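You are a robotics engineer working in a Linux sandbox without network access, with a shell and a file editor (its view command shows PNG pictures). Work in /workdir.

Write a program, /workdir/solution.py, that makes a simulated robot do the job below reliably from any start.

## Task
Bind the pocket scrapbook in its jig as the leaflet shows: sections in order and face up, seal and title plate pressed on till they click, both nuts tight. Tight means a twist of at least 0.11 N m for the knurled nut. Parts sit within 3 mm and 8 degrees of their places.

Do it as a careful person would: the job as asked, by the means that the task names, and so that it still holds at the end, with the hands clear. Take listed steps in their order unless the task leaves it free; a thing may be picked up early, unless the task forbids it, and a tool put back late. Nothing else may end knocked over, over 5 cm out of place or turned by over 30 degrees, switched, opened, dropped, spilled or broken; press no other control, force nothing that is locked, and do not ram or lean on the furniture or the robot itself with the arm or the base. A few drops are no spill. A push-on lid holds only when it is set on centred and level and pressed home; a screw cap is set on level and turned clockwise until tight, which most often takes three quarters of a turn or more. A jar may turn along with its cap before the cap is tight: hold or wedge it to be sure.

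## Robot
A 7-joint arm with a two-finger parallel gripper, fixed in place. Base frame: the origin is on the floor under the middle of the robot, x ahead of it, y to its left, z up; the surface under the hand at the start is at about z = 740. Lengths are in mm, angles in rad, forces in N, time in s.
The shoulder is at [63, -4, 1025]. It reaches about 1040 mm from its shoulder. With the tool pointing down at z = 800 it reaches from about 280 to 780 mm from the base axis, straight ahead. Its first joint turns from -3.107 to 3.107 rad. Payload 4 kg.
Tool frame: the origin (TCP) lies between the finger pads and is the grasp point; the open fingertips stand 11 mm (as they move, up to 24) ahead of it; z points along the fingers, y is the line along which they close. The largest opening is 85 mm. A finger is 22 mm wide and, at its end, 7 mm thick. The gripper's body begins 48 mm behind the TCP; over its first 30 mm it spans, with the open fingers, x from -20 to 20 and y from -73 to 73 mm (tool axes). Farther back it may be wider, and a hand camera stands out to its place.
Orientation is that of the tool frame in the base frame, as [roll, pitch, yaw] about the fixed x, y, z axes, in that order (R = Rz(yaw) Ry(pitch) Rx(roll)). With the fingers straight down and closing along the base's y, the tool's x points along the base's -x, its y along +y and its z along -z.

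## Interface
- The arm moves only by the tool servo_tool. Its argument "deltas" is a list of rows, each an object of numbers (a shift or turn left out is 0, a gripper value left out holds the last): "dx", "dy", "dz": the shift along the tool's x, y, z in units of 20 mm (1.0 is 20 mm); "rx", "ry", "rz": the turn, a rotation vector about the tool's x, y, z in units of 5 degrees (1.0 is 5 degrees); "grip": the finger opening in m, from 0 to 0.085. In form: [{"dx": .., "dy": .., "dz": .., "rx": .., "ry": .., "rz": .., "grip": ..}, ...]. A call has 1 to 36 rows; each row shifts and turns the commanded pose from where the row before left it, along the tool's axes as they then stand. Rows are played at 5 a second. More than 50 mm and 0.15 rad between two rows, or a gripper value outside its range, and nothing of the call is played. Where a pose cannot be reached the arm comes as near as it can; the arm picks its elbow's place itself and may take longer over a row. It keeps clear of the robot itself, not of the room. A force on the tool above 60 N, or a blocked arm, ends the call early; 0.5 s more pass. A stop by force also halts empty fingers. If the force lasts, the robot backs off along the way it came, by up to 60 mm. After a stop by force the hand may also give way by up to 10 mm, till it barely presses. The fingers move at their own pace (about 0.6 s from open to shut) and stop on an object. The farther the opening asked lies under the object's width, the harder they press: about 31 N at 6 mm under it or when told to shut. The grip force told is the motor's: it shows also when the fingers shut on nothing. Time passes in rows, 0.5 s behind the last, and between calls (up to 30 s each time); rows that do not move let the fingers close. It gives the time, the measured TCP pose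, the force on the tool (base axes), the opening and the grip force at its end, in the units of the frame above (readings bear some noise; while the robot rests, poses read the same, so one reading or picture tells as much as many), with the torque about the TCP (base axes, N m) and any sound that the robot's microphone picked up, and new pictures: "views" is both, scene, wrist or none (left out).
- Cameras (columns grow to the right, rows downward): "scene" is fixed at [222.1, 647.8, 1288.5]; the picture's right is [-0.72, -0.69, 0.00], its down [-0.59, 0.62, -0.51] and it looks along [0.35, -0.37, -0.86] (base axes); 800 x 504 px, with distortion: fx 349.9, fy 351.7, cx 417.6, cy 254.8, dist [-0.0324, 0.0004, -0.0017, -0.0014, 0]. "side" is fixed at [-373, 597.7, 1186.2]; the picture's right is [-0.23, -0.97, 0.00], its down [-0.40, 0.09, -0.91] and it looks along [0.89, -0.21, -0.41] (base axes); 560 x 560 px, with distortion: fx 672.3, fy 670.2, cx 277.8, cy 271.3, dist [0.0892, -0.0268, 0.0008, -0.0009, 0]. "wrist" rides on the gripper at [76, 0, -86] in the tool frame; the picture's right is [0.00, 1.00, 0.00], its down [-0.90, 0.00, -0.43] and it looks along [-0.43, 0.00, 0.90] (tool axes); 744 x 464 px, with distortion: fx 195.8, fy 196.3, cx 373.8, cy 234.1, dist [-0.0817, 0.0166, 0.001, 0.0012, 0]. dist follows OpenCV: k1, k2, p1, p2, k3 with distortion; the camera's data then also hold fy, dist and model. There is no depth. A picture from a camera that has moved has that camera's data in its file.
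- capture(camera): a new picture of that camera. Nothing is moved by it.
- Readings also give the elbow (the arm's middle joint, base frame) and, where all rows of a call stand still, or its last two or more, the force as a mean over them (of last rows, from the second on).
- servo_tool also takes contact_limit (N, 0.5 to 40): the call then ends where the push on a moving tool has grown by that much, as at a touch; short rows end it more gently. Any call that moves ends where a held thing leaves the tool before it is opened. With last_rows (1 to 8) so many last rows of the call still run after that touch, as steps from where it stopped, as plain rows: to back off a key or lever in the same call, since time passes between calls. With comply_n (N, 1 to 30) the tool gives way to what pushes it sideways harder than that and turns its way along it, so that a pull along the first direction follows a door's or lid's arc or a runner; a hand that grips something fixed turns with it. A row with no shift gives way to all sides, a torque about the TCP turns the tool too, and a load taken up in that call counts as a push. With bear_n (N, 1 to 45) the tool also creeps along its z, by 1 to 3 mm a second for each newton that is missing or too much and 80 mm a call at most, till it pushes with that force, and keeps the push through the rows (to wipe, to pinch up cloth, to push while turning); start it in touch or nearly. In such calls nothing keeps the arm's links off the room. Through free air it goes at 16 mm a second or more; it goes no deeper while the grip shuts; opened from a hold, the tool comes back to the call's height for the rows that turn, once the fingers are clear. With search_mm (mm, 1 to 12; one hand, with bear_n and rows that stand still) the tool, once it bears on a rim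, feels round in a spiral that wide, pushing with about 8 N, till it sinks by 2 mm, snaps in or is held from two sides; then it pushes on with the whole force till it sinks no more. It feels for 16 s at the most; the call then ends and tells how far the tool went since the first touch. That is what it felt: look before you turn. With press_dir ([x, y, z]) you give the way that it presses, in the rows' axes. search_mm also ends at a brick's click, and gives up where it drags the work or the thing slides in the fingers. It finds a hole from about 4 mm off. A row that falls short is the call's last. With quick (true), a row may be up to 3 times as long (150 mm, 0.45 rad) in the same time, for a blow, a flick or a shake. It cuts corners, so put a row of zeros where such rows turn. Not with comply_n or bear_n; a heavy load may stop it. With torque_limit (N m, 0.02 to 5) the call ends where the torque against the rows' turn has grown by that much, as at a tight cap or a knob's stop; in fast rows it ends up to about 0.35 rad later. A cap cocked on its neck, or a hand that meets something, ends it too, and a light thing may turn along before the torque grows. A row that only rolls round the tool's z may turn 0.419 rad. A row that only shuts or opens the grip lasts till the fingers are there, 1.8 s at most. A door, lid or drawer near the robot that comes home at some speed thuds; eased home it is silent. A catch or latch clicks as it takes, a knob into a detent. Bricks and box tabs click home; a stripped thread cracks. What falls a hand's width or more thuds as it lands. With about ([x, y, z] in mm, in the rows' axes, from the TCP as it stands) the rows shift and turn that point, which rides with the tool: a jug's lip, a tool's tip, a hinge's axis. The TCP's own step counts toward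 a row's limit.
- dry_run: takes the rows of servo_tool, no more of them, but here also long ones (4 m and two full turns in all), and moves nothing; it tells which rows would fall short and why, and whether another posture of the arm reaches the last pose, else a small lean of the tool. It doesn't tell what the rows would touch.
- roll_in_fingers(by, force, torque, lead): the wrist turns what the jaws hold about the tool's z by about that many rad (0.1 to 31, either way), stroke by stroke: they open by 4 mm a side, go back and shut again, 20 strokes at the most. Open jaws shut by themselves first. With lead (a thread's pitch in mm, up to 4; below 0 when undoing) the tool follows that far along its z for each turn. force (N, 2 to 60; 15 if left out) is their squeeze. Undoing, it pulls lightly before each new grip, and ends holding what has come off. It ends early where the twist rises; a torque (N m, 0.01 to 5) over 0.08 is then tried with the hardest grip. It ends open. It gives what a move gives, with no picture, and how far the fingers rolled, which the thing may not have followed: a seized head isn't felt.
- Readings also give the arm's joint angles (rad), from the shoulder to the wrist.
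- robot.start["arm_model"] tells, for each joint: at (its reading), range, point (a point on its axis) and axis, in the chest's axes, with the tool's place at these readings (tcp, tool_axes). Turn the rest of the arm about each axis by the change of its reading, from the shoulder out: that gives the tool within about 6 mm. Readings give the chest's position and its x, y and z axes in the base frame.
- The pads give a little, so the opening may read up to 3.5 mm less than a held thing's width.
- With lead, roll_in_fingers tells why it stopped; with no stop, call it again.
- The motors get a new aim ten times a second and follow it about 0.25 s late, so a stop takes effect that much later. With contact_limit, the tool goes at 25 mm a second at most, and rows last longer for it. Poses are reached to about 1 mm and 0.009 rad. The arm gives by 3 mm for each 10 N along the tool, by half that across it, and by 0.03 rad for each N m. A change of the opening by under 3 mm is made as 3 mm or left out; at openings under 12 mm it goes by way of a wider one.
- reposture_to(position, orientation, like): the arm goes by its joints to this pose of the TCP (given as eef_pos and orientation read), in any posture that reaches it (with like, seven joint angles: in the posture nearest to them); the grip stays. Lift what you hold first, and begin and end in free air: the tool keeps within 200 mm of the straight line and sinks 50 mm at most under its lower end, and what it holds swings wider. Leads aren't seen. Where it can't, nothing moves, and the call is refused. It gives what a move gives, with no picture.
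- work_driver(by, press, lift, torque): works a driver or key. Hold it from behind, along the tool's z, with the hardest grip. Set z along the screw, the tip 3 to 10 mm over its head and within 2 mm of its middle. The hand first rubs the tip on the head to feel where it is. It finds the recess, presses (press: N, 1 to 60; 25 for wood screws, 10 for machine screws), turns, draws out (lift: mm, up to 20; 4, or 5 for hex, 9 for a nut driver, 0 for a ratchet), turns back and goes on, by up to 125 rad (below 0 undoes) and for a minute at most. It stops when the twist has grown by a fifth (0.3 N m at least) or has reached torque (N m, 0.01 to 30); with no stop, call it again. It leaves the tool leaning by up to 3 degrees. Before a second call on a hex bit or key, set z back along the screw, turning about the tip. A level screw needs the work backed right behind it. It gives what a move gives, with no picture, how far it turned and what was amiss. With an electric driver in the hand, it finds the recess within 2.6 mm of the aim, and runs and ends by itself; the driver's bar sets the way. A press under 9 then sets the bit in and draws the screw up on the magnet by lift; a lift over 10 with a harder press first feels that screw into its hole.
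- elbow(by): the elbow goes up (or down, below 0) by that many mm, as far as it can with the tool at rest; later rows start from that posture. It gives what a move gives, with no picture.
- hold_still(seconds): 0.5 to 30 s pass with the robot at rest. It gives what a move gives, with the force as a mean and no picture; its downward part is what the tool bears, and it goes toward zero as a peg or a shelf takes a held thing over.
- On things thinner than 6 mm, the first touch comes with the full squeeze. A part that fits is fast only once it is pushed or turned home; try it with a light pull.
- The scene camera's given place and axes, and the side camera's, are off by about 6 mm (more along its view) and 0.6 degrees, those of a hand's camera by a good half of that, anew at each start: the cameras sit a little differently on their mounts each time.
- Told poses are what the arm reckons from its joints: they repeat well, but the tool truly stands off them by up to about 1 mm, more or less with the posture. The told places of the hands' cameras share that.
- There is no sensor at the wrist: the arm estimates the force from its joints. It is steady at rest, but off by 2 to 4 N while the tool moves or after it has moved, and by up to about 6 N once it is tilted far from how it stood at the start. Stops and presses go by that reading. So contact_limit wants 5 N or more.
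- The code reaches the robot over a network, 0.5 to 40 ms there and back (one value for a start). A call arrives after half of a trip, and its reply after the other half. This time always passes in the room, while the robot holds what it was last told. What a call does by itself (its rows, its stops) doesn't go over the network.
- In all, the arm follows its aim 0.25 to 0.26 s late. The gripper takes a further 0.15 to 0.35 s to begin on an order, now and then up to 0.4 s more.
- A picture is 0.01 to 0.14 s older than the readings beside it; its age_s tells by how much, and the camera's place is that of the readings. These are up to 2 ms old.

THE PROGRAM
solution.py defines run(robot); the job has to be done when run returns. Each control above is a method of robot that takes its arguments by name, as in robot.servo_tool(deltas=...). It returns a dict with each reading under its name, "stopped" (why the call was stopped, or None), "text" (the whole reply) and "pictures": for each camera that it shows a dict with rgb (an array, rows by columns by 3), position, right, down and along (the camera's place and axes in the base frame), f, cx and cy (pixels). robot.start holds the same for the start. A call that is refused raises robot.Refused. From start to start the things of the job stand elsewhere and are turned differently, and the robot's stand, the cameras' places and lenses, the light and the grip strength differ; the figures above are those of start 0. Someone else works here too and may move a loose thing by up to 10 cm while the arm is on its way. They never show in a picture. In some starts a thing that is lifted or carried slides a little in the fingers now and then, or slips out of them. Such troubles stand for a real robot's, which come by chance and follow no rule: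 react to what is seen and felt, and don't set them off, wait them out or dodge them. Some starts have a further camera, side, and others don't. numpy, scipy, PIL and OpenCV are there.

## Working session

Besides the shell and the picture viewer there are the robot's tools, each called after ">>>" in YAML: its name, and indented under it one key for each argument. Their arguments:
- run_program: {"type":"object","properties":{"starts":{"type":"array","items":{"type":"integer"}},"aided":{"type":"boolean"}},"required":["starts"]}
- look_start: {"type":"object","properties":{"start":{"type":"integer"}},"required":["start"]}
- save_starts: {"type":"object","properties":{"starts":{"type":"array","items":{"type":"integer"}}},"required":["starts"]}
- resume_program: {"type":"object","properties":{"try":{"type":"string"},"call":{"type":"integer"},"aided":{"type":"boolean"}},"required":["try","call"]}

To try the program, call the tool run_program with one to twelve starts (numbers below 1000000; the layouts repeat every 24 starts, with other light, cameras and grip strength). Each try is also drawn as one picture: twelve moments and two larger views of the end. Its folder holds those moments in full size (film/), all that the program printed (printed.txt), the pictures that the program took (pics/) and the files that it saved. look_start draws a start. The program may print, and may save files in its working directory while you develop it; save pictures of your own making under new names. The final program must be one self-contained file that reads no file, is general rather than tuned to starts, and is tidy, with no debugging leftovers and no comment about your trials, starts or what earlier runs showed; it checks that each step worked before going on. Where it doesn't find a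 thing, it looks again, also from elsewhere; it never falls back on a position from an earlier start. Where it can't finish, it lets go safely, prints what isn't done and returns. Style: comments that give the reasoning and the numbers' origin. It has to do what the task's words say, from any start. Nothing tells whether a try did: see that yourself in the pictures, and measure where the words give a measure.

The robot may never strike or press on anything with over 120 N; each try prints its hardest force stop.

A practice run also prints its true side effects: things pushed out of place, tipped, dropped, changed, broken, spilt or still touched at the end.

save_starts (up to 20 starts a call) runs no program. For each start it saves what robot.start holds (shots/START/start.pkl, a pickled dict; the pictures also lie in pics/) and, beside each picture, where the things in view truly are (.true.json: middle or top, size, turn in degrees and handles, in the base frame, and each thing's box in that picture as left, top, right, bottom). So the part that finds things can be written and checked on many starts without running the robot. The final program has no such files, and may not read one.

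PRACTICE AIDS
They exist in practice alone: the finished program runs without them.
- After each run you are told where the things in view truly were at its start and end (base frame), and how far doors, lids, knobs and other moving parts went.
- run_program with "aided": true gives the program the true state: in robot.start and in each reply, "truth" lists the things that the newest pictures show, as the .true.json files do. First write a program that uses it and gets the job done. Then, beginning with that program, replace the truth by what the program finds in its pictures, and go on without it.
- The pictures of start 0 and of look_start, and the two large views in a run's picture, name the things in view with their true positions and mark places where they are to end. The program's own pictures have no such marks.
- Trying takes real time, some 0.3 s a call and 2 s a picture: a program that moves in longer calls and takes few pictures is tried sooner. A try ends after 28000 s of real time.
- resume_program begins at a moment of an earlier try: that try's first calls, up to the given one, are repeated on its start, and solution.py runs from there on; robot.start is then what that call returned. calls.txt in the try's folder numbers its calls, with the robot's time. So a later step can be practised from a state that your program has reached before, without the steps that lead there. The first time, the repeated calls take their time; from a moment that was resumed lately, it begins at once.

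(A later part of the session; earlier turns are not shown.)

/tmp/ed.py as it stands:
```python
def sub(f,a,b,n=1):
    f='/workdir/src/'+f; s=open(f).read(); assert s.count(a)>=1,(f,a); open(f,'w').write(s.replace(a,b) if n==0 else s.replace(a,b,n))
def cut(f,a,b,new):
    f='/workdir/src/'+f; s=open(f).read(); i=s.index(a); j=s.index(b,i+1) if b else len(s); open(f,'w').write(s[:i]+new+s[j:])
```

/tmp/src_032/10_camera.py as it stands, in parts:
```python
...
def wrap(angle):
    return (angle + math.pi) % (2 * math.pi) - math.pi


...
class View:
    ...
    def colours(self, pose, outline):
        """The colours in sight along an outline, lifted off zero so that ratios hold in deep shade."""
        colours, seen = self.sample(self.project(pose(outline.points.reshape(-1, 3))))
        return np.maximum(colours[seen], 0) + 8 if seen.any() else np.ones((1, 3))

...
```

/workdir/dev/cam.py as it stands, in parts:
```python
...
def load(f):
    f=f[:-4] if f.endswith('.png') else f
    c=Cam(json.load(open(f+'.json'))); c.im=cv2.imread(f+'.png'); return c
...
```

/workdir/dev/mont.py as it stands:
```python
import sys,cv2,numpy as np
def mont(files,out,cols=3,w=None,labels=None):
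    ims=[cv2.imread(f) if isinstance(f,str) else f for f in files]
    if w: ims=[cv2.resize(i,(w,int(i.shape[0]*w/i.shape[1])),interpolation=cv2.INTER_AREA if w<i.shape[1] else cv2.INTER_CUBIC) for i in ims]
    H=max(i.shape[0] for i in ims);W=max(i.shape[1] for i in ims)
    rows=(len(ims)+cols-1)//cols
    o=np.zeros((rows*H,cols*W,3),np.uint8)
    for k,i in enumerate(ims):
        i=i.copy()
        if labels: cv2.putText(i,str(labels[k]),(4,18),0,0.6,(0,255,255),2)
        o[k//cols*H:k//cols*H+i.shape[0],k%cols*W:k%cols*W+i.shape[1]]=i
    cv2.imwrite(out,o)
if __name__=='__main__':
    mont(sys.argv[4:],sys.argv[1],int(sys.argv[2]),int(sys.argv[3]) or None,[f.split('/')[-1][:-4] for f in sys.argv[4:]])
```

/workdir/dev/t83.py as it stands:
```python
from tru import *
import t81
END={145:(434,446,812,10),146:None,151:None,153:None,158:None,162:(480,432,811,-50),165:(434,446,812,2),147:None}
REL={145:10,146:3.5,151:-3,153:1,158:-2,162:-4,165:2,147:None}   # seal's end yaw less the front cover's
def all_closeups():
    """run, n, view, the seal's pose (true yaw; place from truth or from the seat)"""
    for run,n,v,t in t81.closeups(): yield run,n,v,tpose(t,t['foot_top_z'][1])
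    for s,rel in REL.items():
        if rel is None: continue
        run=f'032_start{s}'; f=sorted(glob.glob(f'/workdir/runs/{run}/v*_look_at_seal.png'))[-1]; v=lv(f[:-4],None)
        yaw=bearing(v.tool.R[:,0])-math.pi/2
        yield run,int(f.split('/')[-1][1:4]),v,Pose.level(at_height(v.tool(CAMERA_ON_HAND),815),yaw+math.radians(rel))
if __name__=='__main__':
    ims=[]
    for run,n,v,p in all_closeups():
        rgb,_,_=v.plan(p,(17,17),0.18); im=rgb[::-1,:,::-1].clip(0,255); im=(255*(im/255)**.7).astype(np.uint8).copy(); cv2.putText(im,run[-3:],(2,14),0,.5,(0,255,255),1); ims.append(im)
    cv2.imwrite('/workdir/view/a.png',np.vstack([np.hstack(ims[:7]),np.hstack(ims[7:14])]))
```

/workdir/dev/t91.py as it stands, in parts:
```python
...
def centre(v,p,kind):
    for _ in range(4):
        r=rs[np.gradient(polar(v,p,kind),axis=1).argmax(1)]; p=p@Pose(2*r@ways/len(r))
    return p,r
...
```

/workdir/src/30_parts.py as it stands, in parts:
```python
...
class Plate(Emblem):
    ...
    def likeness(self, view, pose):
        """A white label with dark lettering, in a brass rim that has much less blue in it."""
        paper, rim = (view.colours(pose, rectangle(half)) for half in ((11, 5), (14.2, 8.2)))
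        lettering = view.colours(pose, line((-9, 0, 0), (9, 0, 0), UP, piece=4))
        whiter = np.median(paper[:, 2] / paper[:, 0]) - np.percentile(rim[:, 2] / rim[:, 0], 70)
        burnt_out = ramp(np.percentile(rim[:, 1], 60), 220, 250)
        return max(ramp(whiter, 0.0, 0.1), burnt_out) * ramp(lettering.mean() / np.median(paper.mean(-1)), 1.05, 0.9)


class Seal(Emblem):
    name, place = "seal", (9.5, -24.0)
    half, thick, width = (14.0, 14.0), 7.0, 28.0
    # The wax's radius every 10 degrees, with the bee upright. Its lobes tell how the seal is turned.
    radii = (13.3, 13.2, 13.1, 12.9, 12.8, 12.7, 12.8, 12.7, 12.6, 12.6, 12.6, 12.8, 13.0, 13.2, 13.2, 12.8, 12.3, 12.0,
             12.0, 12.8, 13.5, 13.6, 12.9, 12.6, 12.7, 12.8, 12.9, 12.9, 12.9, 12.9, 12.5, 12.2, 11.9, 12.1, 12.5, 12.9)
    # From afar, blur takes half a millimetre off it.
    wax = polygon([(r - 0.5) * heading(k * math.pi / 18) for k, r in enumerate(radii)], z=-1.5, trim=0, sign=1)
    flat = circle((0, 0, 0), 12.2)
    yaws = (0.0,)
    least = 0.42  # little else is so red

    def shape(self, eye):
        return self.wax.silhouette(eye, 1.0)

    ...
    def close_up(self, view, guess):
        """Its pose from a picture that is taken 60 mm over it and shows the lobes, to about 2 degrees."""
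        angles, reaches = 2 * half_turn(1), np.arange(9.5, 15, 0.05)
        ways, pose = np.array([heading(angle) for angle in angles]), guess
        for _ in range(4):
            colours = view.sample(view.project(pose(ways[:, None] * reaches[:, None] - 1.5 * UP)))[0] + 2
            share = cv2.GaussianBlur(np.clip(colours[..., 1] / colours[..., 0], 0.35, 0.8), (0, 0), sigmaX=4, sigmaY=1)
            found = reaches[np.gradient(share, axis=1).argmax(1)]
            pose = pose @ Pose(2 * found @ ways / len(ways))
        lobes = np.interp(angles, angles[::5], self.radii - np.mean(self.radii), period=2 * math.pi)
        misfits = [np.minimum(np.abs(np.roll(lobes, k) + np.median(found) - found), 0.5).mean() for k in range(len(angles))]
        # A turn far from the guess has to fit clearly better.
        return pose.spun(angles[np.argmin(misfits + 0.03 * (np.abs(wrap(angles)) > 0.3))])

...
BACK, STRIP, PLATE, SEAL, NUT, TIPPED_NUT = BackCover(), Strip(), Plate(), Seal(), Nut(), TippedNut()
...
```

```bash
cd /workdir && sed -n 400,770p src/60_job.py
```

```text
                if (all(map(in_reach, [start] + tools)) and crowding(tools, opening, point, stock) < 20
                        and relief.depth(np.vstack([tool(hand_points(opening)) for tool in tools])) < 0):
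                    self.dragged.append((pose, way))
                    self.travel(tools[1], grip=opening)
                    if arm.feel(start.shifted(-12 * UP), step=4):
                        arm.wipe(way, 6.0)
                    arm.rise(30)
                    stock.forget(part, track)
                    stock.last_seen, self.searched = end, []
                    return
        track.strikes += 1
        track.failed.clear()

    # ------------------------------------------------------------ keeping track of the book

    def placing_poses(self, part):
        """Poses over the book with the hand turned as it is when it sets this part."""
        book = self.book.pose
        return [Pose(at_height(book.p, OVER_POSTS + 20), book.R @ downward(side)) for side in part.sides]

    def view_book(self, part):
        """Looks at the book from two sides. With the hand turned as it is for the part, the arm's errors cancel."""
        arm, poses = self.arm, self.placing_poses(part)
        if any(alike(arm.aim.at_height(pose.p[2]), pose, 45, 0.6) for pose in poses) and arm.opening > 20:
            arm.move(arm.aim.at_height(poses[0].p[2]), step=20)
        else:
            self.travel(min(poses, key=lambda pose: abs(stance(pose)[0])), grip=70)
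        first = arm.look()
        aside = min((arm.aim.R[:, 1], -arm.aim.R[:, 1]), key=lambda way: way @ self.book.pose.R @ (1, 1, 0))
        arm.move(arm.aim.shifted(45 * aside - 30 * arm.aim.R[:, 0]))
        self.book_views = [first, arm.look()]
        return self.book_views

    def measure_book(self, part):
        book = self.book
        for _ in range(2):
            if not any(alike(view.tool, pose, 45, 0.6) for view in self.book_views for pose in self.placing_poses(part)):
                self.view_book(part)
            fit = book.fit(self.book_views, book.pose)
            if book.bears_out(fit):
                book.stand_at(fit.pose)
                return
            self.refind_book()

    def past_load(self, view):
        if self.grasp:
            view.blank((self.arm.pose @ self.held)(self.grasp.part.corners()))
        return view

    def refind_book(self):
        """Looks for the book from high up and from two sides. True if someone has moved it."""
        arm, book = self.arm, self.book
        before, R = book.pose, arm.aim.R if self.grasp else downward(book.pose.yaw + math.pi / 2)
        self.book_views = []
        for height in (OVER_POSTS + 55, OVER_POSTS + 55, OVER_POSTS + 130):
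            arm.move(arm.aim.at_height(height))
            expected, views = book.pose, []
            for side in (-50, 50):
                arm.move(Pose(at_height(expected.p + R @ (-85, side, 0), height), R))
                views.append(self.past_load(arm.look()))
            fit = book.search(views)
            if fit.support > 0.5:
                book.stand_at(fit.pose)
                if level_gap(fit.pose.p, expected.p) < 15:
                    return not alike(book.pose, before, 3, 0.04)
        raise Setback("the book is not in sight")

    def book_is_there(self, view):
        """Whether a picture past the held part shows the book where it was. If not, the hand goes to look for it."""
        fit = self.book.fit([self.past_load(view)], self.book.pose)
        if not self.wary or fit.shown < 0.15 or self.book.bears_out(fit):
            return True
        self.arm.rise(12, step=6)
        self.wary = self.refind_book()
        return False

    # ------------------------------------------------------------ building the book

    def offer(self, part, height, nudge=(0, 0, 0)):
        """Holds the part this high over its seat, lined up with it; returns the tool's pose at the seat."""
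        arm, book = self.arm, self.book

        def seated():
            return self.tool_for(book.seat(part).shifted(book.pose.R @ nudge).spun(self.spin))

        if not self.grasp:
            self.measure_book(part)
            self.fetch(part)
            self.wary, way = True, at_height(seated().p - arm.aim.p, 0)
            if np.linalg.norm(way) > GATE:
                gate = seated().shifted(-GATE * unit(way))
                self.carry(gate.at_height(self.lowest(gate)))
            self.book_is_there(arm.look())
        for _ in range(3):
            self.fetch(part)
            tool = seated().shifted(height * UP)
            self.carry(tool.at_height(max(tool.p[2] + 3, min(self.lowest(tool), tool.p[2] + 8))))
            view = arm.look()
            self.check_hold(view)
            if self.book_is_there(view):
                arm.settle(seated().shifted(height * UP))
                return seated()
        raise Setback("the book doesn't stay in its place")

    def short_of(self, seated):
        return self.arm.pose.p[2] - seated.p[2]

    def lay_back_cover(self):
        arm, book = self.arm, self.book
        for nudge in NUDGES:
            seated = self.offer(BACK, BRACKET_HEIGHT + 3, 0.7 * np.array(nudge))
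            if arm.feel(seated.shifted(-6 * UP), step=2) and self.short_of(seated) < 2.8:
                break
            arm.rise(12)
        else:
            raise Setback("the back cover doesn't go between the brackets")
        self.let_go()
        fit = BACK.fit(self.view_book(BACK), book.seat(BACK), ASKEW)
        # On a bracket's top one side would lie 5 mm high, a tilt of 0.045 at the least.
        if fit.quality < BACK.least or not alike(fit.pose, book.seat(BACK), 2.5, 0.025):
            self.stock.put(BACK, self.track, fit.pose)
            raise Setback("the back cover doesn't lie between the brackets")
        book.layers.append(BACK)
        book.stand_at(fit.pose)

    def slide_on(self, part):
        arm, free = self.arm, POST_HEIGHT - self.book.top
        for nudge in NUDGES:
            seated = self.offer(part, free + 3, nudge)
            # A board that misses one post only turns between the fingers, and too lightly to be felt.
            if arm.feel(seated.shifted((free - 6) * UP), step=2) or self.check_hold(view := arm.look()):
                arm.rise(12, step=6)
                self.check_hold(arm.look())
            elif self.book_is_there(view):
                break
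        else:
            raise Setback(f"the {part.name} doesn't go onto the posts")
        # The fingertips reach under the part, so it slides the last few mm by itself.
        tips = seated(hand_points(round(arm.opening)))[:, 2].min()
        arm.feel(seated.shifted(max(JIG_TOP + self.book.top + 1 - tips, 0) * UP), step=5)
        self.let_go()

    def lies_home(self, part):
        """Whether a board lies flat in the book. One that has stuck on the posts is pushed down."""
        book = self.book
        for _ in range(3):
            views, seat = self.view_book(part), book.seat(part)
            fit = part.on_book(views, seat)
            if fit.support < 0.4 or not book.on_posts(part, fit.pose):
                return False
            if alike(fit.pose, seat, 2.2, 0.05):
                return True
            # The pictures show it stuck, or leave it open whether this is the board beneath.
            height = self.push_down(book.pose((POSTS[0, 0] + 3, 0, book.top + part.thick)), [10])
            if height < 2:
                return height > -0.7 * part.thick
        return False

    def fell_home(self, part):
        """Whether a board that left the fingers over the posts has gone down on them, and not beside them."""
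        book, stock, last = self.book, self.stock, self.stock.last_seen
        if self.grasp or not last or not book.on_posts(part, last):
            return False
        for track in stock.note(self.look_closely(last.p), part, last.p, 130, self.rests(part)):
            if book.on_posts(part, track.pose):
                stock.forget(part, track)
            elif track.quality > 0.68 and stock.likeliest(part) == (part, track):
                return False
        return self.lies_home(part)

    def thread(self, part):
        """Gets a board or the strip onto the posts and down."""
        if not self.fell_home(part):
            self.slide_on(part)
            self.stock.last_seen = self.book.seat(part)
            if not self.lies_home(part):
                self.refind_book()
                raise Setback(f"the {part.name} doesn't lie flat in the book")
        self.book.layers.append(part)

    def touch(self, point):
        """Comes down on a point of the book with shut fingers; returns how much higher they meet it."""
        arm, self.book_views = self.arm, []
        tool = Pose(point + fingertip(0) * UP, downward(bearing(arm.aim.R[:, 0])))
        self.travel(tool.at_height(OVER_POSTS + fingertip(0)), grip=0)
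        arm.feel(tool.shifted(-4 * UP), step=3)
        return self.short_of(tool)

    def push_down(self, point, forces):
        """Presses on a point of the book, harder and harder until a click is heard. Returns what touch does."""
        height = self.touch(point)
        for force in forces:
            if not self.arm.clicked:
                self.arm.bear(force)
        self.arm.rise(15)
        return height

    def look_at_seal(self):
        """The pose of the seal in its frame. With the fingers hanging beside the book, the camera gets near it."""
        seat, R = self.book.seat(SEAL), downward(self.book.pose.yaw + math.pi / 2)
        self.travel(Pose(seat.p + 60 * UP - R @ CAMERA_ON_HAND, R), grip=50)
        view = self.arm.look()
        if SEAL.likeness(view, seat) < 0.5:
            raise Setback("the seal doesn't lie face up in its frame")
        return SEAL.close_up(view, seat)

    def align_seal(self, grasp):
        """Takes the seal again where it lies askew, and turns it by strokes that keep the fingers off the posts."""
        arm, seat = self.arm, self.book.seat(SEAL)
        for _ in range(4):
            pose = self.look_at_seal()
            error = wrap(pose.yaw - seat.yaw)
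            if abs(error) < math.radians(4.5) and level_gap(pose.p, seat.p) < 2.2:
                return
            strokes = math.ceil(abs(error) / math.radians(55)) or 1
            for point in [pose.p] + [seat.p] * (strokes - 1):
                # Higher than before, so that the jaws close on the seal and not on the frame.
                start, end = (grasp.over(Pose.level(p, seat.yaw + way * error / strokes / 2), 3)
                              for p, way in ((point, 1), (seat.p, -1)))
                self.travel(start.shifted(12 * UP), grip=grasp.opening)
                arm.feel(start)
                arm.grip(SEAL.width - 10)
                arm.rise(4)
                arm.settle(end.shifted(4 * UP))
                arm.feel(end, step=2)
                arm.grip(grasp.opening)
        raise Setback("the seal doesn't stay upright in its frame")

    def press_on(self, part):
        """The fingers can't follow an emblem into its frame, so they set it there and then press on its top."""
        arm, book = self.arm, self.book
        for _ in range(3):
            seated = self.offer(part, 6)
            arm.clicked = False
            if arm.feel(seated.shifted(-6 * UP), step=2):
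                break
            arm.rise(20)
        else:
            raise Setback(f"the {part.name} doesn't meet the front cover")
        grasp = self.grasp
        self.let_go()
        self.stock.last_seen = book.seat(part)
        if part is SEAL:
            self.align_seal(grasp)
        self.push_down(book.seat(part).p, (12, 24, 33))  # a push fit takes 30 N at the most
        if not arm.clicked:
            raise Setback(f"the {part.name} doesn't click")
        arm.clicked = False
        book.emblems.append(part)

    def set_nut(self):
        """Sets a nut on the next post, where it drops 5 mm over the cone before its thread takes.

        Once it has dropped it is not lifted again, for it would take the light book along.
        """
        arm, free = self.arm, POST_HEIGHT - self.book.top
        seated = self.offer(NUT, free + 6)
        for nudge in NUT_NUDGES:
            tool = seated.shifted(seated.R @ nudge)
            arm.settle(tool.shifted((free + 3) * UP))
            if not arm.feel(tool, step=2) or self.short_of(seated) < 2:
                raise Setback("the nut meets no post")
            arm.bear(8)
            if self.short_of(seated) < free - 3:
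                self.stock.last_seen = arm.pose @ self.held
                self.let_go()
                return
            arm.rise(3)
        raise Setback("the nut doesn't go onto its post")

    def round_post(self, point):
        """The tool's pose for turning a nut. The fingers sweep over the seal, which stands 4 mm over the strip."""
        height = JIG_TOP + self.book.top + 7 + fingertip(NUT.width)
        return Pose(at_height(point, height), downward(bearing(self.arm.aim.R[:, 0])))

    def nut_is_on(self):
        """Whether the nut that was last seen over the next post is on it. The jaws tell by its width."""
        arm, last, post = self.arm, self.stock.last_seen, self.book.seat(NUT).p
        if self.grasp or not last or level_gap(last.p, post) > 4:
            return False
        self.push_down(post, [8])
        self.travel(self.round_post(post).shifted(25 * UP), grip=30)
        arm.feel(self.round_post(post), step=5)
        arm.grip(NUT.width - 4)
        found = arm.opening > NUT.width - 2.5
        arm.grip(26)
        return found

    def screw_on_nut(self):
        arm, book, stock = self.arm, self.book, self.stock
        if not self.nut_is_on():
            self.set_nut()
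        post, felt = book.seat(NUT).p, stock.last_seen.p
        for _ in range(7):  # it takes six turns
            arm.settle(self.round_post((post + felt) / 2))
            arm.roll(by=10, lead=NUT_PITCH, torque=NUT_TORQUE)
            if arm.stopped:
                break
            felt = arm.pose.p
        slipped_at = re.search(r"at about ([\d.]+) N m", arm.stopped)
        twist = NUT_TORQUE if "torque asked" in arm.stopped else float(slipped_at[1]) if slipped_at else 0.0
        if twist < 1.2 * TIGHT or self.touch(post) > 2.5:
            raise Setback("the nut isn't tight")
        arm.rise(15)
        book.nuts.append(POSTS[len(book.nuts)])

    # ------------------------------------------------------------ setbacks

    def recover(self):
        """After a setback: notes where a lost part went, lifts the hand clear, and sets down what it holds."""
        arm, strained, self.book_views = self.arm, self.arm.strained, []
        if self.grasp and (not self.holding() or "left the tool" in arm.stopped):
            self.stock.last_seen, self.grasp = arm.pose @ self.held, None
        if not self.grasp and arm.reply["grip_force"] > 3:  # jaws that have shut on a post would lift the book
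            arm.grip(arm.opening + 10)
        with contextlib.suppress(Setback):
            clear = self.lowest(arm.aim) if self.grasp else OVER_POSTS + fingertip(0)
            arm.feel(arm.aim.at_height(max(clear, arm.aim.p[2])), step=5)
            if strained:
                arm.move(arm.aim.at_height(SHOULDER[2] - 40))
        if strained or arm.strained:
            arm.straighten()
        if self.grasp:
            self.set_aside()

    def attempt(self, step, *arguments):
        """Tries a step until it works. Returns None then, and otherwise what stood in its way."""
        patience = 12
        while patience > 0:
            try:
                step(*arguments)
                self.stock.last_seen = None
                return None
            except (Setback, self.arm.robot.Refused) as setback:
                reason = str(setback)
                patience -= 4 if isinstance(setback, Missing) else 1
            for _ in range(3):
                with contextlib.suppress(Setback, self.arm.robot.Refused):
                    self.recover()
                    break
        return reason

    def withdraw(self):
        """Lets go of what the hand may still hold, once that rests on something, and lifts the hand clear."""
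        with contextlib.suppress(Setback):
            if self.grasp:
                self.arm.feel(self.arm.aim.at_height(TABLE), step=5)
                self.let_go()
        with contextlib.suppress(Setback):
            self.arm.move(self.arm.aim.at_height(max(self.arm.aim.p[2], OVER_POSTS + 100)))


def run(robot):
    job = Job(robot)
    steps = [("finding the jig", job.find_jig), ("back cover", job.lay_back_cover),
             ("telling the sections apart", job.survey_boards),
             *((board.name, job.thread, board) for board in BOARDS),
             ("title plate", job.press_on, PLATE), ("seal", job.press_on, SEAL), ("brass strip", job.thread, STRIP),
             ("first nut", job.screw_on_nut), ("second nut", job.screw_on_nut)]
    trouble = None
    while steps and not (trouble := job.attempt(*steps[0][1:])):
        steps.pop(0)
    job.withdraw()
    print(f"Stopped, as {trouble}. Not done: {', '.join(step[0] for step in steps)}." if steps else "The scrapbook is bound.")
```

```bash
cd /workdir && cp -r src /tmp/src_033 && cat dev/t91.py && cat dev/st.py && cat dev/log.py && cat /tmp/ed.py && cat dev/drop.py && cat dev/build.sh
```

```text
from t83 import *
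C=[c for c in all_closeups()]
for s,y in {168:5,170:-1,171:-136,172:-92,173:6,174:2,175:7,176:-2,178:-48,179:0,191:-43}.items():
    run=f'033_start{s}'; fs=sorted(glob.glob(f'/workdir/runs/{run}/v*_look_at_seal.png'))
    for f,yy in ([(fs[-1],y)] if s!=173 else [(fs[0],3),(fs[2],6)]):
        v=lv(f[:-4],None); C.append((run,0,v,Pose.level(at_height(v.tool(CAMERA_ON_HAND),815),math.radians(yy))))
ang=2*half_turn(1); ways=np.array([heading(a) for a in ang]); rs=np.arange(9.5,15,0.05)
def polar(v,p,kind,sx=4,sy=1):
    c=v.sample(v.project(p(ways[:,None]*rs[:,None]-1.5*UP)))[0]+2
    if kind=='pre':
        c=cv2.GaussianBlur(c,(0,0),sigmaX=sx*.6,sigmaY=sy); return cv2.GaussianBlur(np.clip(c[...,1]/c[...,0],.35,.8),(0,0),sigmaX=sx*.8,sigmaY=.1)
    if kind=='raw': s=np.clip(c[...,1]/c[...,0],.35,.8)
    if kind=='wide': s=np.clip(c[...,1]/c[...,0],.25,.9)
    if kind=='hi': s=np.clip(c[...,1]/c[...,0],.45,.8)
    if kind=='blue': s=np.clip((1.25*c[...,1]-.25*c[...,2])/c[...,0],.35,.85)
    if kind=='gb': s=np.clip((c[...,1]-c[...,2])/c[...,0],0,.4)
    return cv2.GaussianBlur(s,(0,0),sigmaX=sx,sigmaY=sy)
def centre(v,p,kind):
    for _ in range(4):
        r=rs[np.gradient(polar(v,p,kind),axis=1).argmax(1)]; p=p@Pose(2*r@ways/len(r))
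    return p,r
if __name__=='__main__':
  for kind in ('raw','pre','wide','hi','blue','gb'):
    PR=[centre(v,p,kind) for _,_,v,p in C]; R=np.array([r for _,r in PR]); med=np.median(R-np.median(R,1,keepdims=True),0)
    tab=np.round(med[::5]+np.median(R),1); known=np.interp(ang,ang[::5],tab-np.median(tab),period=2*np.pi)
    E1=[];E2=[];E3=[]
    for (_,_,v,_),(p,r) in zip(C,PR):
        d=np.array([np.minimum(np.abs(np.roll(known,s)-(r-np.median(r))),.5).mean() for s in range(180)]); E1.append(((d.argmin()+90)%180-90)*2)
        G=np.gradient(polar(v,p,kind,6),axis=1); G=G/(G.max(1,keepdims=True)+1e-3*0+G.max()*.2)
        sc=np.array([[G[np.arange(180),np.clip(np.round((np.roll(known,s)+np.median(r)+dl-9.5)/.05).astype(int),0,len(rs)-1)].mean() for dl in(-.2,-.1,0,.1,.2)] for s in range(180)]).max(1); E2.append(((sc.argmax()+90)%180-90)*2)
        c=np.array([np.roll(known,s)@np.clip(r-np.median(r),-1,1) for s in range(180)]); E3.append(((c.argmax()+90)%180-90)*2)
    for t,E in (('abs',E1),('soft',E2),('corr',E3)): print(kind,t,round(float(np.std(E)),1),E)
from t61 import *
import pickle
_PARTS={p.name:p for p in [v for v in list(globals().values()) if isinstance(v,Part)]+BOARDS}
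G=globals()
def state(run,call=None):
    fs=sorted(glob.glob(f'/workdir/runs/{run}/state*.pkl'),key=lambda f:int(f.split('state')[-1][:-4]))
    f=[f for f in fs if call is None or int(f.split('state')[-1][:-4])<=call][-1]
    class U(pickle.Unpickler):
        def persistent_load(self,n): return G[n[2:]] if n[:2]=='C:' else None if n in('ROBOT','REPLY') else [] if n=='VIEWS' else _PARTS[n]
    return U(open(f,'rb')).load()
def PP(p,ref):
    q=ref.inverse()@p; return f"({q.p[0]:.1f},{q.p[1]:.1f},{p.p[2]:.1f} y{math.degrees(q.yaw):.1f} t{math.degrees(q.tilt):.1f})"
def overlay(job,v,z=743,half=(400,230),step=0.6,at=(0,0)):
    lay=job.stock.layout; c=(lay@Pose((*at,0))).at_height(z); rgb,_,_=v.plan(c,half,step); im=np.ascontiguousarray(rgb[::-1,:,::-1].clip(0,255).astype(np.uint8))
    def px(p): q=c.local(p); return (int(round((q[0]+half[0])/step)),int(round((half[1]-q[1])/step)))
    for pose,h in job.stock.blocks(None):
        if abs(pose.p[2]-z)<1:
            pts=[px(pose((a*h[0],b*h[1],0))) for a,b in((1,1),(1,-1),(-1,-1),(-1,1))]; cv2.polylines(im,[np.array(pts)],True,(255,0,0),1)
    return im


# ---- dev logging
import json,os,sys,time,traceback
np.set_printoptions(precision=2,suppress=True,linewidth=200)
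_n=[0]; _J=[None]; _L=open('log.txt','w')
def log(*a):
    j=_J[0]; print(f"[{j.arm.reply['time_s']:.0f} c{j.arm.calls} v{_n[0]}]" if j else '',*a,file=_L,flush=True)
def save(view,tag,arm=None):
    f=f'v{_n[0]:03d}_{tag}'; _n[0]+=1
    cv2.imwrite(f+'.png',view.rgb[...,::-1].astype(np.uint8),[cv2.IMWRITE_PNG_COMPRESSION,1])
    R=view.told.R
    d=dict(position=view.told.p.tolist(),right=R[:,0].tolist(),down=R[:,1].tolist(),along=R[:,2].tolist(),f=view.focal[0],fy=view.focal[1],cx=view.middle[0],cy=view.middle[1],dist=view.dist.tolist(),opening=view.opening)
    d.update(eef=view.tool.p.tolist(),ori=Rotation.from_matrix(view.tool.R).as_euler('xyz').tolist(),mount=list(map(float,arm.mount)))
    json.dump(d,open(f+'.json','w')); view.name=f; return view
def P(p,ref=None):
    if ref is None and _J[0].book: ref=_J[0].stock.layout if _J[0].stock else _J[0].book.pose
    q=ref.inverse()@p if ref else p
    return f"({q.p[0]:.1f},{q.p[1]:.1f},{p.p[2]:.1f} y{math.degrees(q.yaw):.1f} t{math.degrees(q.tilt):.1f})"
def hook(cls,name,after=None,before=None):
    old=getattr(cls,name) if cls else globals()[name]
    def new(*a,**k):
        if before: before(*a,**k)
        r=old(*a,**k)
        if after: after(r,*a,**k)
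        return r
    if cls: setattr(cls,name,new)
    else: globals()[name]=new
Arm.calls=-1
def _read(r,self,reply):
    self.calls+=1
    if self.stopped and 'as much as was asked' not in self.stopped: log('STOP',self.stopped[:110],P(self.pose),reply['force'],self.opening)
    if 'heard' in reply.get('text',''): log('HEARD',[l for l in reply['text'].splitlines() if 'heard' in l],reply['force'])
hook(Arm,'read',_read)
def _look(r,self):
    self.calls+=1; f=sys._getframe(2)
    while f.f_code.co_name in('look_from','look_closely','new'): f=f.f_back
    save(r,f.f_code.co_name,self)
hook(Arm,'look',_look)
def _init(r,self,robot): _J[0]=self
hook(Job,'__init__',_init)
hook(Job,'calibrate',lambda r,self,*a:log('cal',r,self.book.pose.p,round(math.degrees(self.book.pose.yaw),2),self.arm.mount*[1,1,1,57.3,57.3,57.3]))
CAP=[70]; _n0=[0]
class TooLong(Exception): pass
import pickle
_PARTS={p.name:p for p in [v for v in list(globals().values()) if isinstance(v,Part)]+BOARDS}
class _Pk(pickle.Pickler):
    def persistent_id(self,o): return 'C:'+o.__name__ if isinstance(o,type) and globals().get(o.__name__) is o else o.name if isinstance(o,Part) else 'ROBOT' if o is _J[0].arm.robot else 'REPLY' if o is _J[0].arm.reply else 'VIEWS' if o is _J[0].book_views else None
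def _dump(job):
    with open(f'state{job.arm.calls}.pkl','wb') as f: _Pk(f).dump(job)
def _load(path,robot):
    class U(pickle.Unpickler):
        def persistent_load(self,n): return globals()[n[2:]] if n[:2]=='C:' else robot if n=='ROBOT' else robot.start if n=='REPLY' else [] if n=='VIEWS' else _PARTS[n]
    return U(open(path,'rb')).load()
def _at(self,step,*a):
    try: _dump(self)
    except Exception as e: log('nodump',e)
    _n0[0]=_n[0]; log('==',step.__name__,*[getattr(x,'name',x) for x in a],f'cpu {time.process_time():.0f}')
hook(Job,'attempt',before=_at)
def _cap(self):
    if _n[0]-_n0[0]>CAP[0]: _n0[0]=_n[0]; raise TooLong()
hook(Arm,'look',before=_cap)
def _ci(r,self,part):
    t,g=r; log(' grasp',part.name,P(t.pose),'side',round(math.degrees(g.side)),'lean',np.degrees(stance(g.tool)[1][:2]).round(),'roll',round(math.degrees(stance(g.over(t.pose))[0])),'cover',round(g.cover,1),'open',g.opening,'at',g.over(Pose((0,0,0)))((0,0,fingertip(g.width)))[:2].round(),'doubt',round(t.doubt(part),1))
hook(Job,'close_in',_ci)
_D=open('data.jsonl','w')
def rec(kind,view,part,pose,**k):
    print(json.dumps(dict(kind=kind,view=view.name,part=part.name,p=pose.p.tolist(),R=pose.R.tolist(),table=_J[0].stock.table.tolist(),**k)),file=_D,flush=True)
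def _me(r,part,views,guess):
    log('  locate q',round(r.quality,2),P(r.pose),'from',P(guess))
    for v in views: rec('measure',v,part,r.pose,q=r.quality)
hook(Part,'locate',_me)
def _note(r,self,view,part,centre,half,rests):
    for t in r: rec('note',view,part,t.pose,q=t.quality)
    if part not in BOARDS or self.last_seen: log('  note',part.name,[(P(t.pose),round(float(t.quality),2)) for t in r])
hook(Stock,'note',_note)
def _sb(r,self):
    for b in BOARDS:
        t=self.stock.named(b).get(b)
        log('  ',b.name,*((P(t.pose),'q',round(t.quality,2),'doubt',round(t.doubt(b),1),'next',round(min(t.doubt(o) for o in BOARDS if o is not b),1),'rival',round(min(o.doubt(b) for o in self.stock.boards if o is not t),1)) if t else ('NONE',)))
    nm=self.stock.named(BOARDS[0]).values(); log('   tracks',len(self.stock.boards),'bare',len(self.stock.bare),'false',[(P(t.pose),round(float(t.quality),2),round(min(t.doubt(b) for b in BOARDS))) for t in self.stock.boards if t not in nm])
hook(Job,'survey_boards',_sb)
hook(Stock,'unclear',lambda r,self:r and log('  unclear',[P(t.pose) for t in r]))
_F=[]
hook(Part,'in_jaws',lambda r,part,view,pose,side:_F.__setitem__(slice(None),[view,r]))
hook(Part,'fit',lambda r,part,views,guess,sigma,*a:(sigma is JUST_GRIPPED or sigma is UNMOVED) and _S.__setitem__(0,r))
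_S=[None]
def _ch(r,self,view,first=False):
    d=self.grasp.tool@self.held; e=self.grasp.tool@self.seen
    log('  hold' if not r else '  hold MOVED',d.p,np.degrees(turn_vector(d.R)),*(('seen',e.p) if self.grasp.part.small else ()),'sup',round(_S[0].support,2),round(_F[1].support,2),'op',self.arm.opening)
    rec('held',_F[0],self.grasp.part,self.arm.pose@self.seen,q=_S[0].quality)
hook(Job,'check_hold',_ch)
hook(Book,'search',lambda r,self,views:log('  search',P(r.pose),round(r.support,2),round(r.shown,2)))
def _bf(r,self,views,guess):
    d=guess.inverse()@r.pose; log('  bookfit'+' WEAK'*(not self.bears_out(r)),len(views),d.p[:2],round(math.degrees(d.yaw),1),'sup',round(r.support,2),'shown',round(r.shown,2))
hook(Book,'fit',_bf)
def _ob(r,part,views,seat):
    d=seat.inverse()@r.pose; log('  on_book',d.p,np.degrees(turn_vector(d.R)),'sup',round(r.support,2),'q',round(r.quality,2))
hook(Part,'on_book',_ob)
def _feel(r,self,goal,**k):
    if r or sys._getframe(2).f_code.co_name not in('reach_down','recover'): log('  feel',sys._getframe(2).f_code.co_name,r,'above goal',round(self.pose.p[2]-goal.p[2],1),'side',(self.pose.p-goal.p)[:2],'F',self.reply['force'])
hook(Arm,'feel',_feel)
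hook(Arm,'bear',lambda r,self,force,**k:log('  bear',force,P(self.pose),self.reply['force'],self.clicked,*([self.reply['text'].splitlines()[:3]] if k else [])))
hook(Arm,'roll',lambda r,self,**k:log('  roll',P(self.pose),self.reply['ft_torque'],[l for l in self.reply['text'].splitlines() if any(w in l for w in('rolled','stroke','stopped'))]))
hook(Job,'set_aside',lambda r,self:log(' SET ASIDE at',P(self.track.pose)))
hook(Job,'drag',before=lambda self,part,track:log(' DRAG',part.name,P(track.pose)))
hook(Job,'stand_up',before=lambda self:log(' STAND UP'))
hook(Arm,'wipe',lambda r,self,way,force:log('  wiped',way,P(self.pose),self.reply['force']))
hook(Arm,'grip',lambda r,self,opening:sys._getframe(2).f_code.co_name=='take' and log('  grip',round(opening),self.opening,self.reply['force']))
hook(Job,'refind_book',before=lambda *a:log(' REFIND BOOK'))
hook(Job,'touch',lambda r,self,point:log(' TOUCH',round(r,1)))
hook(Job,'reach_down',lambda r,self,track,grasp:(not r or grasp.part.small or grasp.cover<6) and log('  reach_down',r,P(track.pose),'over goal',round(track.pose.local(self.arm.pose.p)[2]-grasp.tool.p[2],1)))
hook(Job,'offer',lambda r,self,part,height,nudge=(0,0,0):(any(nudge) or part.small) and log('  offer',nudge,P(self.arm.pose),'goal',P(r)))
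hook(Job,'recover',before=lambda self:log(' recover',type(sys.exc_info()[1]).__name__,P(self.arm.pose),self.arm.opening))
hook(Arm,'straighten',lambda r,self:log('  straighten swivel',round(self.swivel(),2)))
hook(Job,'nut_is_on',lambda r,self:r and log('  NUT IS ON'))
hook(Arm,'raise_elbow',before=lambda self:abs(self.swivel())>.35 and log('  elbow',round(self.swivel(),2)))
hook(Job,'look_at_seal',lambda r,self:log('  SEAL close-up',P(r,self.book.seat(SEAL))))
_oi=Setback.__init__
def _si(self,m): log('SETBACK',m); _oi(self,m)
Setback.__init__=_si
_run=run
def run(robot):
    for name in ('servo_tool','roll_in_fingers','capture'):
        def wrapped(_f=getattr(robot,name),**k):
            try: return _f(**k)
            except robot.Refused as e: log('REFUSED',e); raise
        try: setattr(robot,name,wrapped)
        except Exception: pass
    try: _run(robot)
    except TooLong: log('TOO LONG'); print('too long')
    except Exception: log(traceback.format_exc()); print('EXCEPTION')
    log('END',f'cpu {time.process_time():.0f}')
def sub(f,a,b,n=1):
    f='/workdir/src/'+f; s=open(f).read(); assert s.count(a)>=1,(f,a); open(f,'w').write(s.replace(a,b) if n==0 else s.replace(a,b,n))
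def cut(f,a,b,new):
    f='/workdir/src/'+f; s=open(f).read(); i=s.index(a); j=s.index(b,i+1) if b else len(s); open(f,'w').write(s[:i]+new+s[j:])


# ---- dev harness: drops parts on purpose, logs the truth, and goes on after a failed step
DROP=0.6
_rng=[None]; _budget=[None]; _dropped=set(); _T=open('truth.jsonl','w'); _want=[None]
def _took(r,self,part):
    key=(part,len(self.book.nuts))
    _budget[0]=int(_rng[0].integers(2,75)) if key not in _dropped and _rng[0].random()<DROP and part is not TIPPED_NUT else None
    _dropped.add(key)
hook(Job,'take',_took)
hook(Job,'let_go',before=lambda self:_budget.__setitem__(0,None))
_TN={'seal':'bee seal medallion','brass strip':'brass spine strip'}
def run(robot):
    _rng[0]=np.random.default_rng(int(abs(robot.start['pictures']['scene']['position'][0])*1000))
    servo,capture=robot.servo_tool,robot.capture
    def dropping(deltas,**k):
        j=_J[0]
        if _budget[0] is None or not j.grasp: return servo(deltas=deltas,**k)
        if _budget[0]>=len(deltas) or 'bear_n' in k:
            _budget[0]=max(_budget[0]-len(deltas),0); return servo(deltas=deltas,**k)
        n,_budget[0]=_budget[0],None
        rows=[dict(r) for r in deltas[:n+3]]; rows[n]['grip']=min(j.grasp.width+9,85)/1000
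        servo(deltas=rows,**k); servo(deltas=[{},{}]); j.arm.calls+=2
        r=dict(servo(deltas=[{}])); r['stopped']='the held thing left the tool (injected)'; _want[0]=[j.grasp.part,1]
        log('DROPPED',j.grasp.part.name,'book top',round(j.book.top),'in',[f.name for f in traceback.extract_stack() if f.name in('carry','settle','feel','put_down','approach','offer')])
        return r
    def looking(**k):
        r=capture(**k); T=r.get('truth')
        if T:
            print(json.dumps(dict(view=_n[0],truth=T)),file=_T,flush=True)
            if _want[0] and _want[0][1]:
                for t in (T.values() if isinstance(T,dict) else T):
                    if t['name']==_TN.get(_want[0][0].name,_want[0][0].name):
                        _want[0][1]=0; log('  TRUTH',P(Pose.level(t['centre'],math.radians(t['yaw']))),'tilt',t['tilt'],t['foot_top_z'])
        return r
    robot.servo_tool,robot.capture=dropping,looking
    job=Job(robot); failed=[]
    steps=[(job.find_jig,),(job.lay_back_cover,),(job.survey_boards,),*((job.thread,b) for b in BOARDS),(job.press_on,PLATE),(job.press_on,SEAL),(job.thread,STRIP),(job.screw_on_nut,),(job.screw_on_nut,)]
    for k,step in enumerate(steps):
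        try: trouble=job.attempt(*step)
        except Exception: log(traceback.format_exc()); trouble='exception'; job.recover()
        if trouble:
            log('FAILED',trouble); failed.append(getattr(step[-1],'name',step[0].__name__)); job.failed.clear(); job.withdraw()
            if k<3: break
    job.withdraw(); log('END',f'cpu {time.process_time():.0f}'); print('failed:',failed)
#!/bin/bash
# build.sh [extra files]: concatenates src/*.py (+extras) into solution.py
cd /workdir; cat src/*.py "$@" > solution.py; python -m py_compile solution.py && wc -l solution.py
```

```bash
cd /workdir && cat dev/lib.py dev/t61.py; ls shots | head -50; ls runs | tail -15
```

```text
import glob,json,sys,os,time
sys.path.insert(0,'/workdir/dev')
from mont import mont
for _f in sorted(glob.glob('/workdir/src/*.py')): exec(compile(open(_f).read(),_f,'exec'),globals())
np.set_printoptions(precision=2,suppress=True,linewidth=170)
def lv(f,mount=np.zeros(6)):
    d=json.load(open(f+'.json')); d['rgb']=cv2.imread(f+'.png')[...,::-1]
    tool=Pose(d['eef'],Rotation.from_euler('xyz',d['ori']).as_matrix()) if 'eef' in d else None
    v=View(d,np.array(d['mount']) if mount is None else mount,tool,d.get('opening',0)); v.d=d; return v
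def sv(s,k,mount=np.zeros(6)): return lv(f'/workdir/sv/{s}/v{k:02d}',mount)
def tr(s): return {k.replace(' section',''):v for k,v in json.load(open(f'/workdir/sv/{s}/truth.json')).items()}
def tpose(t,z=None): return Pose.level(t['centre'][:2]+[t['foot_top_z'][1] if z is None else z],math.radians(t['yaw']))
def draw(view,shape,pose,S=3,pad=15,size=None,edges=True):
    o=shape(pose.local(view.camera.p)); uv=view.project(pose(o.points)); f=uv.reshape(-1,2)
    H,W=view.rgb.shape[:2]
    lo=np.clip(f.min(0)-pad,0,[W-20,H-20]).astype(int); hi=np.clip(f.max(0)+pad,lo+20,[W,H]).astype(int)
    if size: S=min(size[0]/(hi-lo)[0],size[1]/(hi-lo)[1])
    im=cv2.resize(view.rgb[lo[1]:hi[1],lo[0]:hi[0],::-1].clip(0,255).astype(np.uint8),None,fx=S,fy=S,interpolation=cv2.INTER_CUBIC)
    if not edges: return im
    e=Edges(view,o,pose,1.5); err=np.full(len(uv),9.); err[e.found]=e.errors(pose)
    for p,er,vis in zip(uv,err,e.visible):
        for q in p[1::3]: cv2.circle(im,tuple((((q-lo+.5)*S-.5)*16).round().astype(int)),14,(255,128,0) if not vis else (0,255,0) if abs(er)<.7 else (0,0,255),-1,cv2.LINE_AA,4)
    return im
from t41 import *
def pick(run,n): return [f for f in views(run) if f'/v{n:03d}' in f][0]
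def pics(run,ns,cols=3,scale=0.6,crop=None):
    ims=[]
    for n in ns:
        r,n=(run,n) if isinstance(n,int) else n
        im=cv2.imread(pick(r,n)+'.png')
        if crop: im=im[crop[1]:crop[3],crop[0]:crop[2]]
        im=cv2.resize(im,None,fx=scale,fy=scale,interpolation=cv2.INTER_CUBIC); cv2.putText(im,str(n),(5,18),0,0.6,(0,0,255),2); ims.append(im)
    while len(ims)%cols: ims.append(0*ims[0])
    cv2.imwrite('/workdir/view/a.png',np.vstack([np.hstack(ims[k:k+cols]) for k in range(0,len(ims),cols)]))
if __name__=='__main__':
    pics(sys.argv[1],[int(a) for a in sys.argv[2].split(',')],int(sys.argv[3]) if len(sys.argv)>3 else 3,float(sys.argv[4]) if len(sys.argv)>4 else .6,[int(a) for a in sys.argv[5].split(',')] if len(sys.argv)>5 else None)
0
1
10
11
12
13
14
15
16
17
18
19
2
20
21
22
23
24
25
26
3
4
48
49
5
6
7
8
9
032_start158
032_start162
032_start165
033_start168
033_start170
033_start171
033_start172
033_start173
033_start174
033_start175
033_start176
033_start178
033_start179
033_start186
033_start191
```

```bash
cd /workdir/dev && cat > t92.py <<'E'
from t91 import *
PR=[centre(v,p,'blue') for _,_,v,p in C]; R=np.array([r for _,r in PR]); med=np.median(R-np.median(R,1,keepdims=True),0)
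tab=np.round(med[::5]+np.median(R),1); print(tuple(map(float,tab)), tab.mean(), np.mean(SEAL.radii))
print(np.round(tab-np.array(SEAL.radii),1))
E
python t92.py
```

```text
(13.4, 13.3, 13.1, 12.9, 12.8, 12.8, 12.8, 12.7, 12.6, 12.5, 12.5, 12.7, 13.0, 13.2, 13.1, 12.8, 12.3, 12.0, 12.0, 12.7, 13.6, 13.6, 12.9, 12.7, 12.7, 12.8, 12.8, 12.9, 12.9, 12.8, 12.5, 12.2, 12.0, 12.2, 12.6, 13.0) 12.761111111111113 12.755555555555553
[ 0.1  0.1  0.   0.   0.   0.1  0.   0.   0.  -0.1 -0.1 -0.1  0.   0.  -0.1  0.   0.   0.   0.  -0.1  0.1  0.   0.   0.1  0.   0.  -0.1  0.   0.  -0.1  0.   0.   0.1
  0.1  0.1  0.1]
```

```bash
cd /workdir && python - <<'E'
import sys; sys.path.insert(0,'/tmp')
from ed import *
cut('30_parts.py','    radii = (13.3','    # From afar','''    radii = (13.4, 13.3, 13.1, 12.9, 12.8, 12.8, 12.8, 12.7, 12.6, 12.5, 12.5, 12.7, 13.0, 13.2, 13.1, 12.8, 12.3, 12.0,
             12.0, 12.7, 13.6, 13.6, 12.9, 12.7, 12.7, 12.8, 12.8, 12.9, 12.9, 12.8, 12.5, 12.2, 12.0, 12.2, 12.6, 13.0)
''')
sub('30_parts.py','''            share = cv2.GaussianBlur(np.clip(colours[..., 1] / colours[..., 0], 0.35, 0.8), (0, 0), sigmaX=4, sigmaY=1)
''','''            share = np.clip(colours @ (0, 1.25, -0.25) / colours[..., 0], 0.35, 0.85)  # as in tint, for a brighter frame
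            share = cv2.GaussianBlur(share, (0, 0), sigmaX=4, sigmaY=1)
''')
sub('30_parts.py','np.percentile(rim[:, 2] / rim[:, 0], 70)','np.median(rim[:, 2] / rim[:, 0])')
E
cd dev; cat > t93.py <<'E'
from t91 import *
print([round(math.degrees(wrap(SEAL.close_up(v,p).yaw-p.yaw))) for _,_,v,p in C])
for s in (0,1,2,3,7,18):
    T=json.load(open(glob.glob(f'/workdir/shots/{s}/pics/*scene.true.json')[0]))
    T=T if isinstance(T,list) else T.get('things',T)
    print(s,[(t['name'][:9],t['centre'],t['yaw']) for t in T if 'section' in t['name'] or 'cover' in t['name'] or 'rack' in t['name'] or 'jig' in t['name']]) if s<2 else None
E
python t93.py
```

```text
[0, 0, 0, -2, 0, 0, 0, 0, 2, 0, 0, 4, 0, 0, -2, -2, 0, 0, 2, 0, 0, -2, 0, 0, 0, 0]
0 [('binding j', [425.0, 470.0, 751.0], 0.0), ('back cove', [269.0, 339.0, 783.0], -3.0), ('road map ', [617.0, 479.0, 753.0], 1.0), ('marbled s', [93.0, 348.0, 753.0], -2.0), ('ledger se', [625.0, 340.0, 753.0], 5.0), ('bus ticke', [276.0, 479.0, 753.0], -4.0), ('postage s', [705.0, 484.0, 753.0], 1.0), ('music sec', [181.0, 344.0, 753.0], -2.0), ('blue patt', [529.0, 474.0, 753.0], 5.0), ('moth sect', [100.0, 488.0, 753.0], -4.0), ('dictionar', [713.0, 345.0, 753.0], 1.0), ('shell sec', [188.0, 484.0, 753.0], -2.0), ('front cov', [537.0, 335.0, 753.0], 3.0)]
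1 [('binding j', [425.0, 470.0, 751.0], 0.0), ('back cove', [299.0, 362.0, 780.0], 68.0), ('road map ', [634.0, 502.0, 753.0], -1.0), ('marbled s', [121.0, 389.0, 753.0], -4.0), ('ledger se', [638.0, 362.0, 753.0], 3.0), ('bus ticke', [309.0, 513.0, 753.0], -6.0), ('postage s', [722.0, 504.0, 753.0], -1.0), ('music sec', [209.0, 381.0, 753.0], -4.0), ('blue patt', [546.0, 500.0, 753.0], 3.0), ('moth sect', [134.0, 529.0, 753.0], -6.0), ('dictionar', [726.0, 364.0, 753.0], -1.0), ('shell sec', [222.0, 521.0, 753.0], -4.0), ('front cov', [550.0, 360.0, 753.0], 1.0)]
```

```bash
cd /workdir && grep -l "between the brackets" runs/03[23]*/log.txt; for f in $(grep -l "between the brackets" runs/033*/log.txt); do echo $f; awk '/== lay_back/{p=1} /== survey/{p=0} p' $f | grep -E "hold|SETBACK|grasp|feel|STOP" | cut -c1-170 | head -12; done
```

```text
runs/032_start158/log.txt
runs/033_start173/log.txt
runs/033_start178/log.txt
runs/033_start179/log.txt
runs/033_start173/log.txt
[70 c33 v14]  grasp back cover (16.9,163.9,758.0 y-91.9 t14.8) side 180 lean [-0. 20.] roll 31 cover 37.8 open 85 at [-23.   0.] doubt 2.6
[76 c37 v15]   hold MOVED [-0.46 -1.6   0.74] [-0.26 -0.6   0.42] sup 0.73 0.77 op 74.7
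[90 c45 v17]   hold [-0.46 -1.6   0.74] [-0.26 -0.6   0.42] sup 0.73 0.79 op 74.7
[92 c47 v17]   feel lay_back_cover True above goal 13.3 side [-0.55  0.23] F [-1.7, -1.5, 1.3]
[94 c50 v18]   hold [-0.46 -1.6   0.74] [-0.26 -0.6   0.42] sup 0.79 0.84 op 74.7
[100 c55 v18]   feel lay_back_cover True above goal 13.2 side [0.65 0.53] F [-1.6, -0.6, 1.5]
[103 c58 v19]   hold MOVED [-0.46 -1.6   0.74] [-0.26 -0.6   0.42] sup 0.78 0.82 op 74.7
[105 c60 v19]   feel lay_back_cover True above goal 13.3 side [0.48 0.4 ] F [-1.7, -1.5, 2.3]
[108 c63 v20]   hold MOVED [-0.46 -1.6   0.74] [-0.26 -0.6   0.42] sup 0.8 0.82 op 74.7
[111 c66 v20]   feel lay_back_cover True above goal 13.4 side [0.82 1.07] F [-0.9, -1.5, 0.6]
[114 c69 v21]   hold MOVED [ 0.91 -0.56  2.53] [-0.1   1.06  0.06] sup 0.28 0.85 op 74.7
[122 c76 v21]   feel lay_back_cover True above goal 14.3 side [0.97 0.11] F [0.1, -0.7, 2.5]
runs/033_start178/log.txt
[64 c31 v13]  grasp back cover (-384.2,-54.4,743.6 y-169.4 t0.2) side 180 lean [ -0. -15.] roll -100 cover 37.1 open 85 at [-16.  -0.] doubt 2.4
[69 c35 v14]   hold [-0.03  1.35 -0.27] [0.3  0.09 0.09] sup 0.92 0.92 op 74.4
[83 c45 v16]   hold MOVED [ 5.98 -0.08 -0.24] [0.78 0.24 0.49] sup 0.28 0.52 op 74.0
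[88 c49 v16]   feel lay_back_cover True above goal 12.6 side [0.11 0.39] F [-0.3, -0.5, 0.6]
[91 c52 v17]   hold MOVED [6.39 0.   2.98] [ 0.69  0.19 -0.08] sup 0.4 0.55 op 74.0
[96 c56 v17]   feel lay_back_cover True above goal 16.0 side [-0.12  0.04] F [-0.5, -0.2, 1.1]
[98 c59 v18]   hold MOVED [6.35 0.05 5.39] [0.69 0.47 0.52] sup 0.41 0.6 op 74.0
[106 c66 v18]   feel lay_back_cover True above goal 17.4 side [0.67 1.16] F [-1.4, 0.3, 0.4]
[109 c69 v19]   hold [6.35 0.05 5.39] [0.69 0.47 0.52] sup 0.48 0.58 op 74.0
[117 c76 v19]   feel lay_back_cover True above goal 17.5 side [1.06 0.68] F [0.0, 0.9, 0.8]
[120 c79 v20]   hold [6.35 0.05 5.39] [0.69 0.47 0.52] sup 0.55 0.59 op 74.0
[128 c86 v20]   feel lay_back_cover True above goal 17.6 side [1.07 0.78] F [-1.5, -0.4, 1.4]
runs/033_start179/log.txt
[61 c29 v13]  grasp back cover (-116.1,-184.9,754.4 y153.3 t0.1) side 180 lean [0. 0.] roll -79 cover 35.0 open 85 at [-19.   0.] doubt 1.9
[66 c33 v14]   hold [-0.   -0.55  0.17] [-0.27 -0.17  0.09] sup 0.87 0.87 op 74.5
[79 c39 v16]   hold [-0.   -0.55  0.17] [-0.27 -0.17  0.09] sup 0.88 0.89 op 74.5
[82 c41 v16]   feel lay_back_cover True above goal 11.0 side [ 0.53 -0.41] F [-0.1, -1.2, 1.8]
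[85 c44 v17]   hold MOVED [-0.   -0.55  0.17] [-0.27 -0.17  0.09] sup 0.85 0.85 op 74.5
[88 c46 v17]   feel lay_back_cover True above goal 11.3 side [ 0.63 -0.01] F [0.9, -0.9, 2.5]
[90 c49 v18]   hold MOVED [-0.   -0.55  0.17] [-0.27 -0.17  0.09] sup 0.85 0.85 op 74.5
[98 c56 v18]   feel lay_back_cover True above goal 11.9 side [0.56 0.4 ] F [-0.8, -1.1, 2.0]
[101 c59 v19]   hold MOVED [-0.   -0.55  0.17] [-0.27 -0.17  0.09] sup 0.86 0.87 op 74.5
[103 c61 v19]   feel lay_back_cover True above goal 12.2 side [0.2  0.87] F [0.2, -1.3, 1.4]
[106 c64 v20]   hold MOVED [-0.   -0.55  0.17] [-0.27 -0.17  0.09] sup 0.84 0.85 op 74.5
[108 c66 v20]   feel lay_back_cover True above goal 11.9 side [0.21 1.12] F [0.1, 0.8, 1.9]
```

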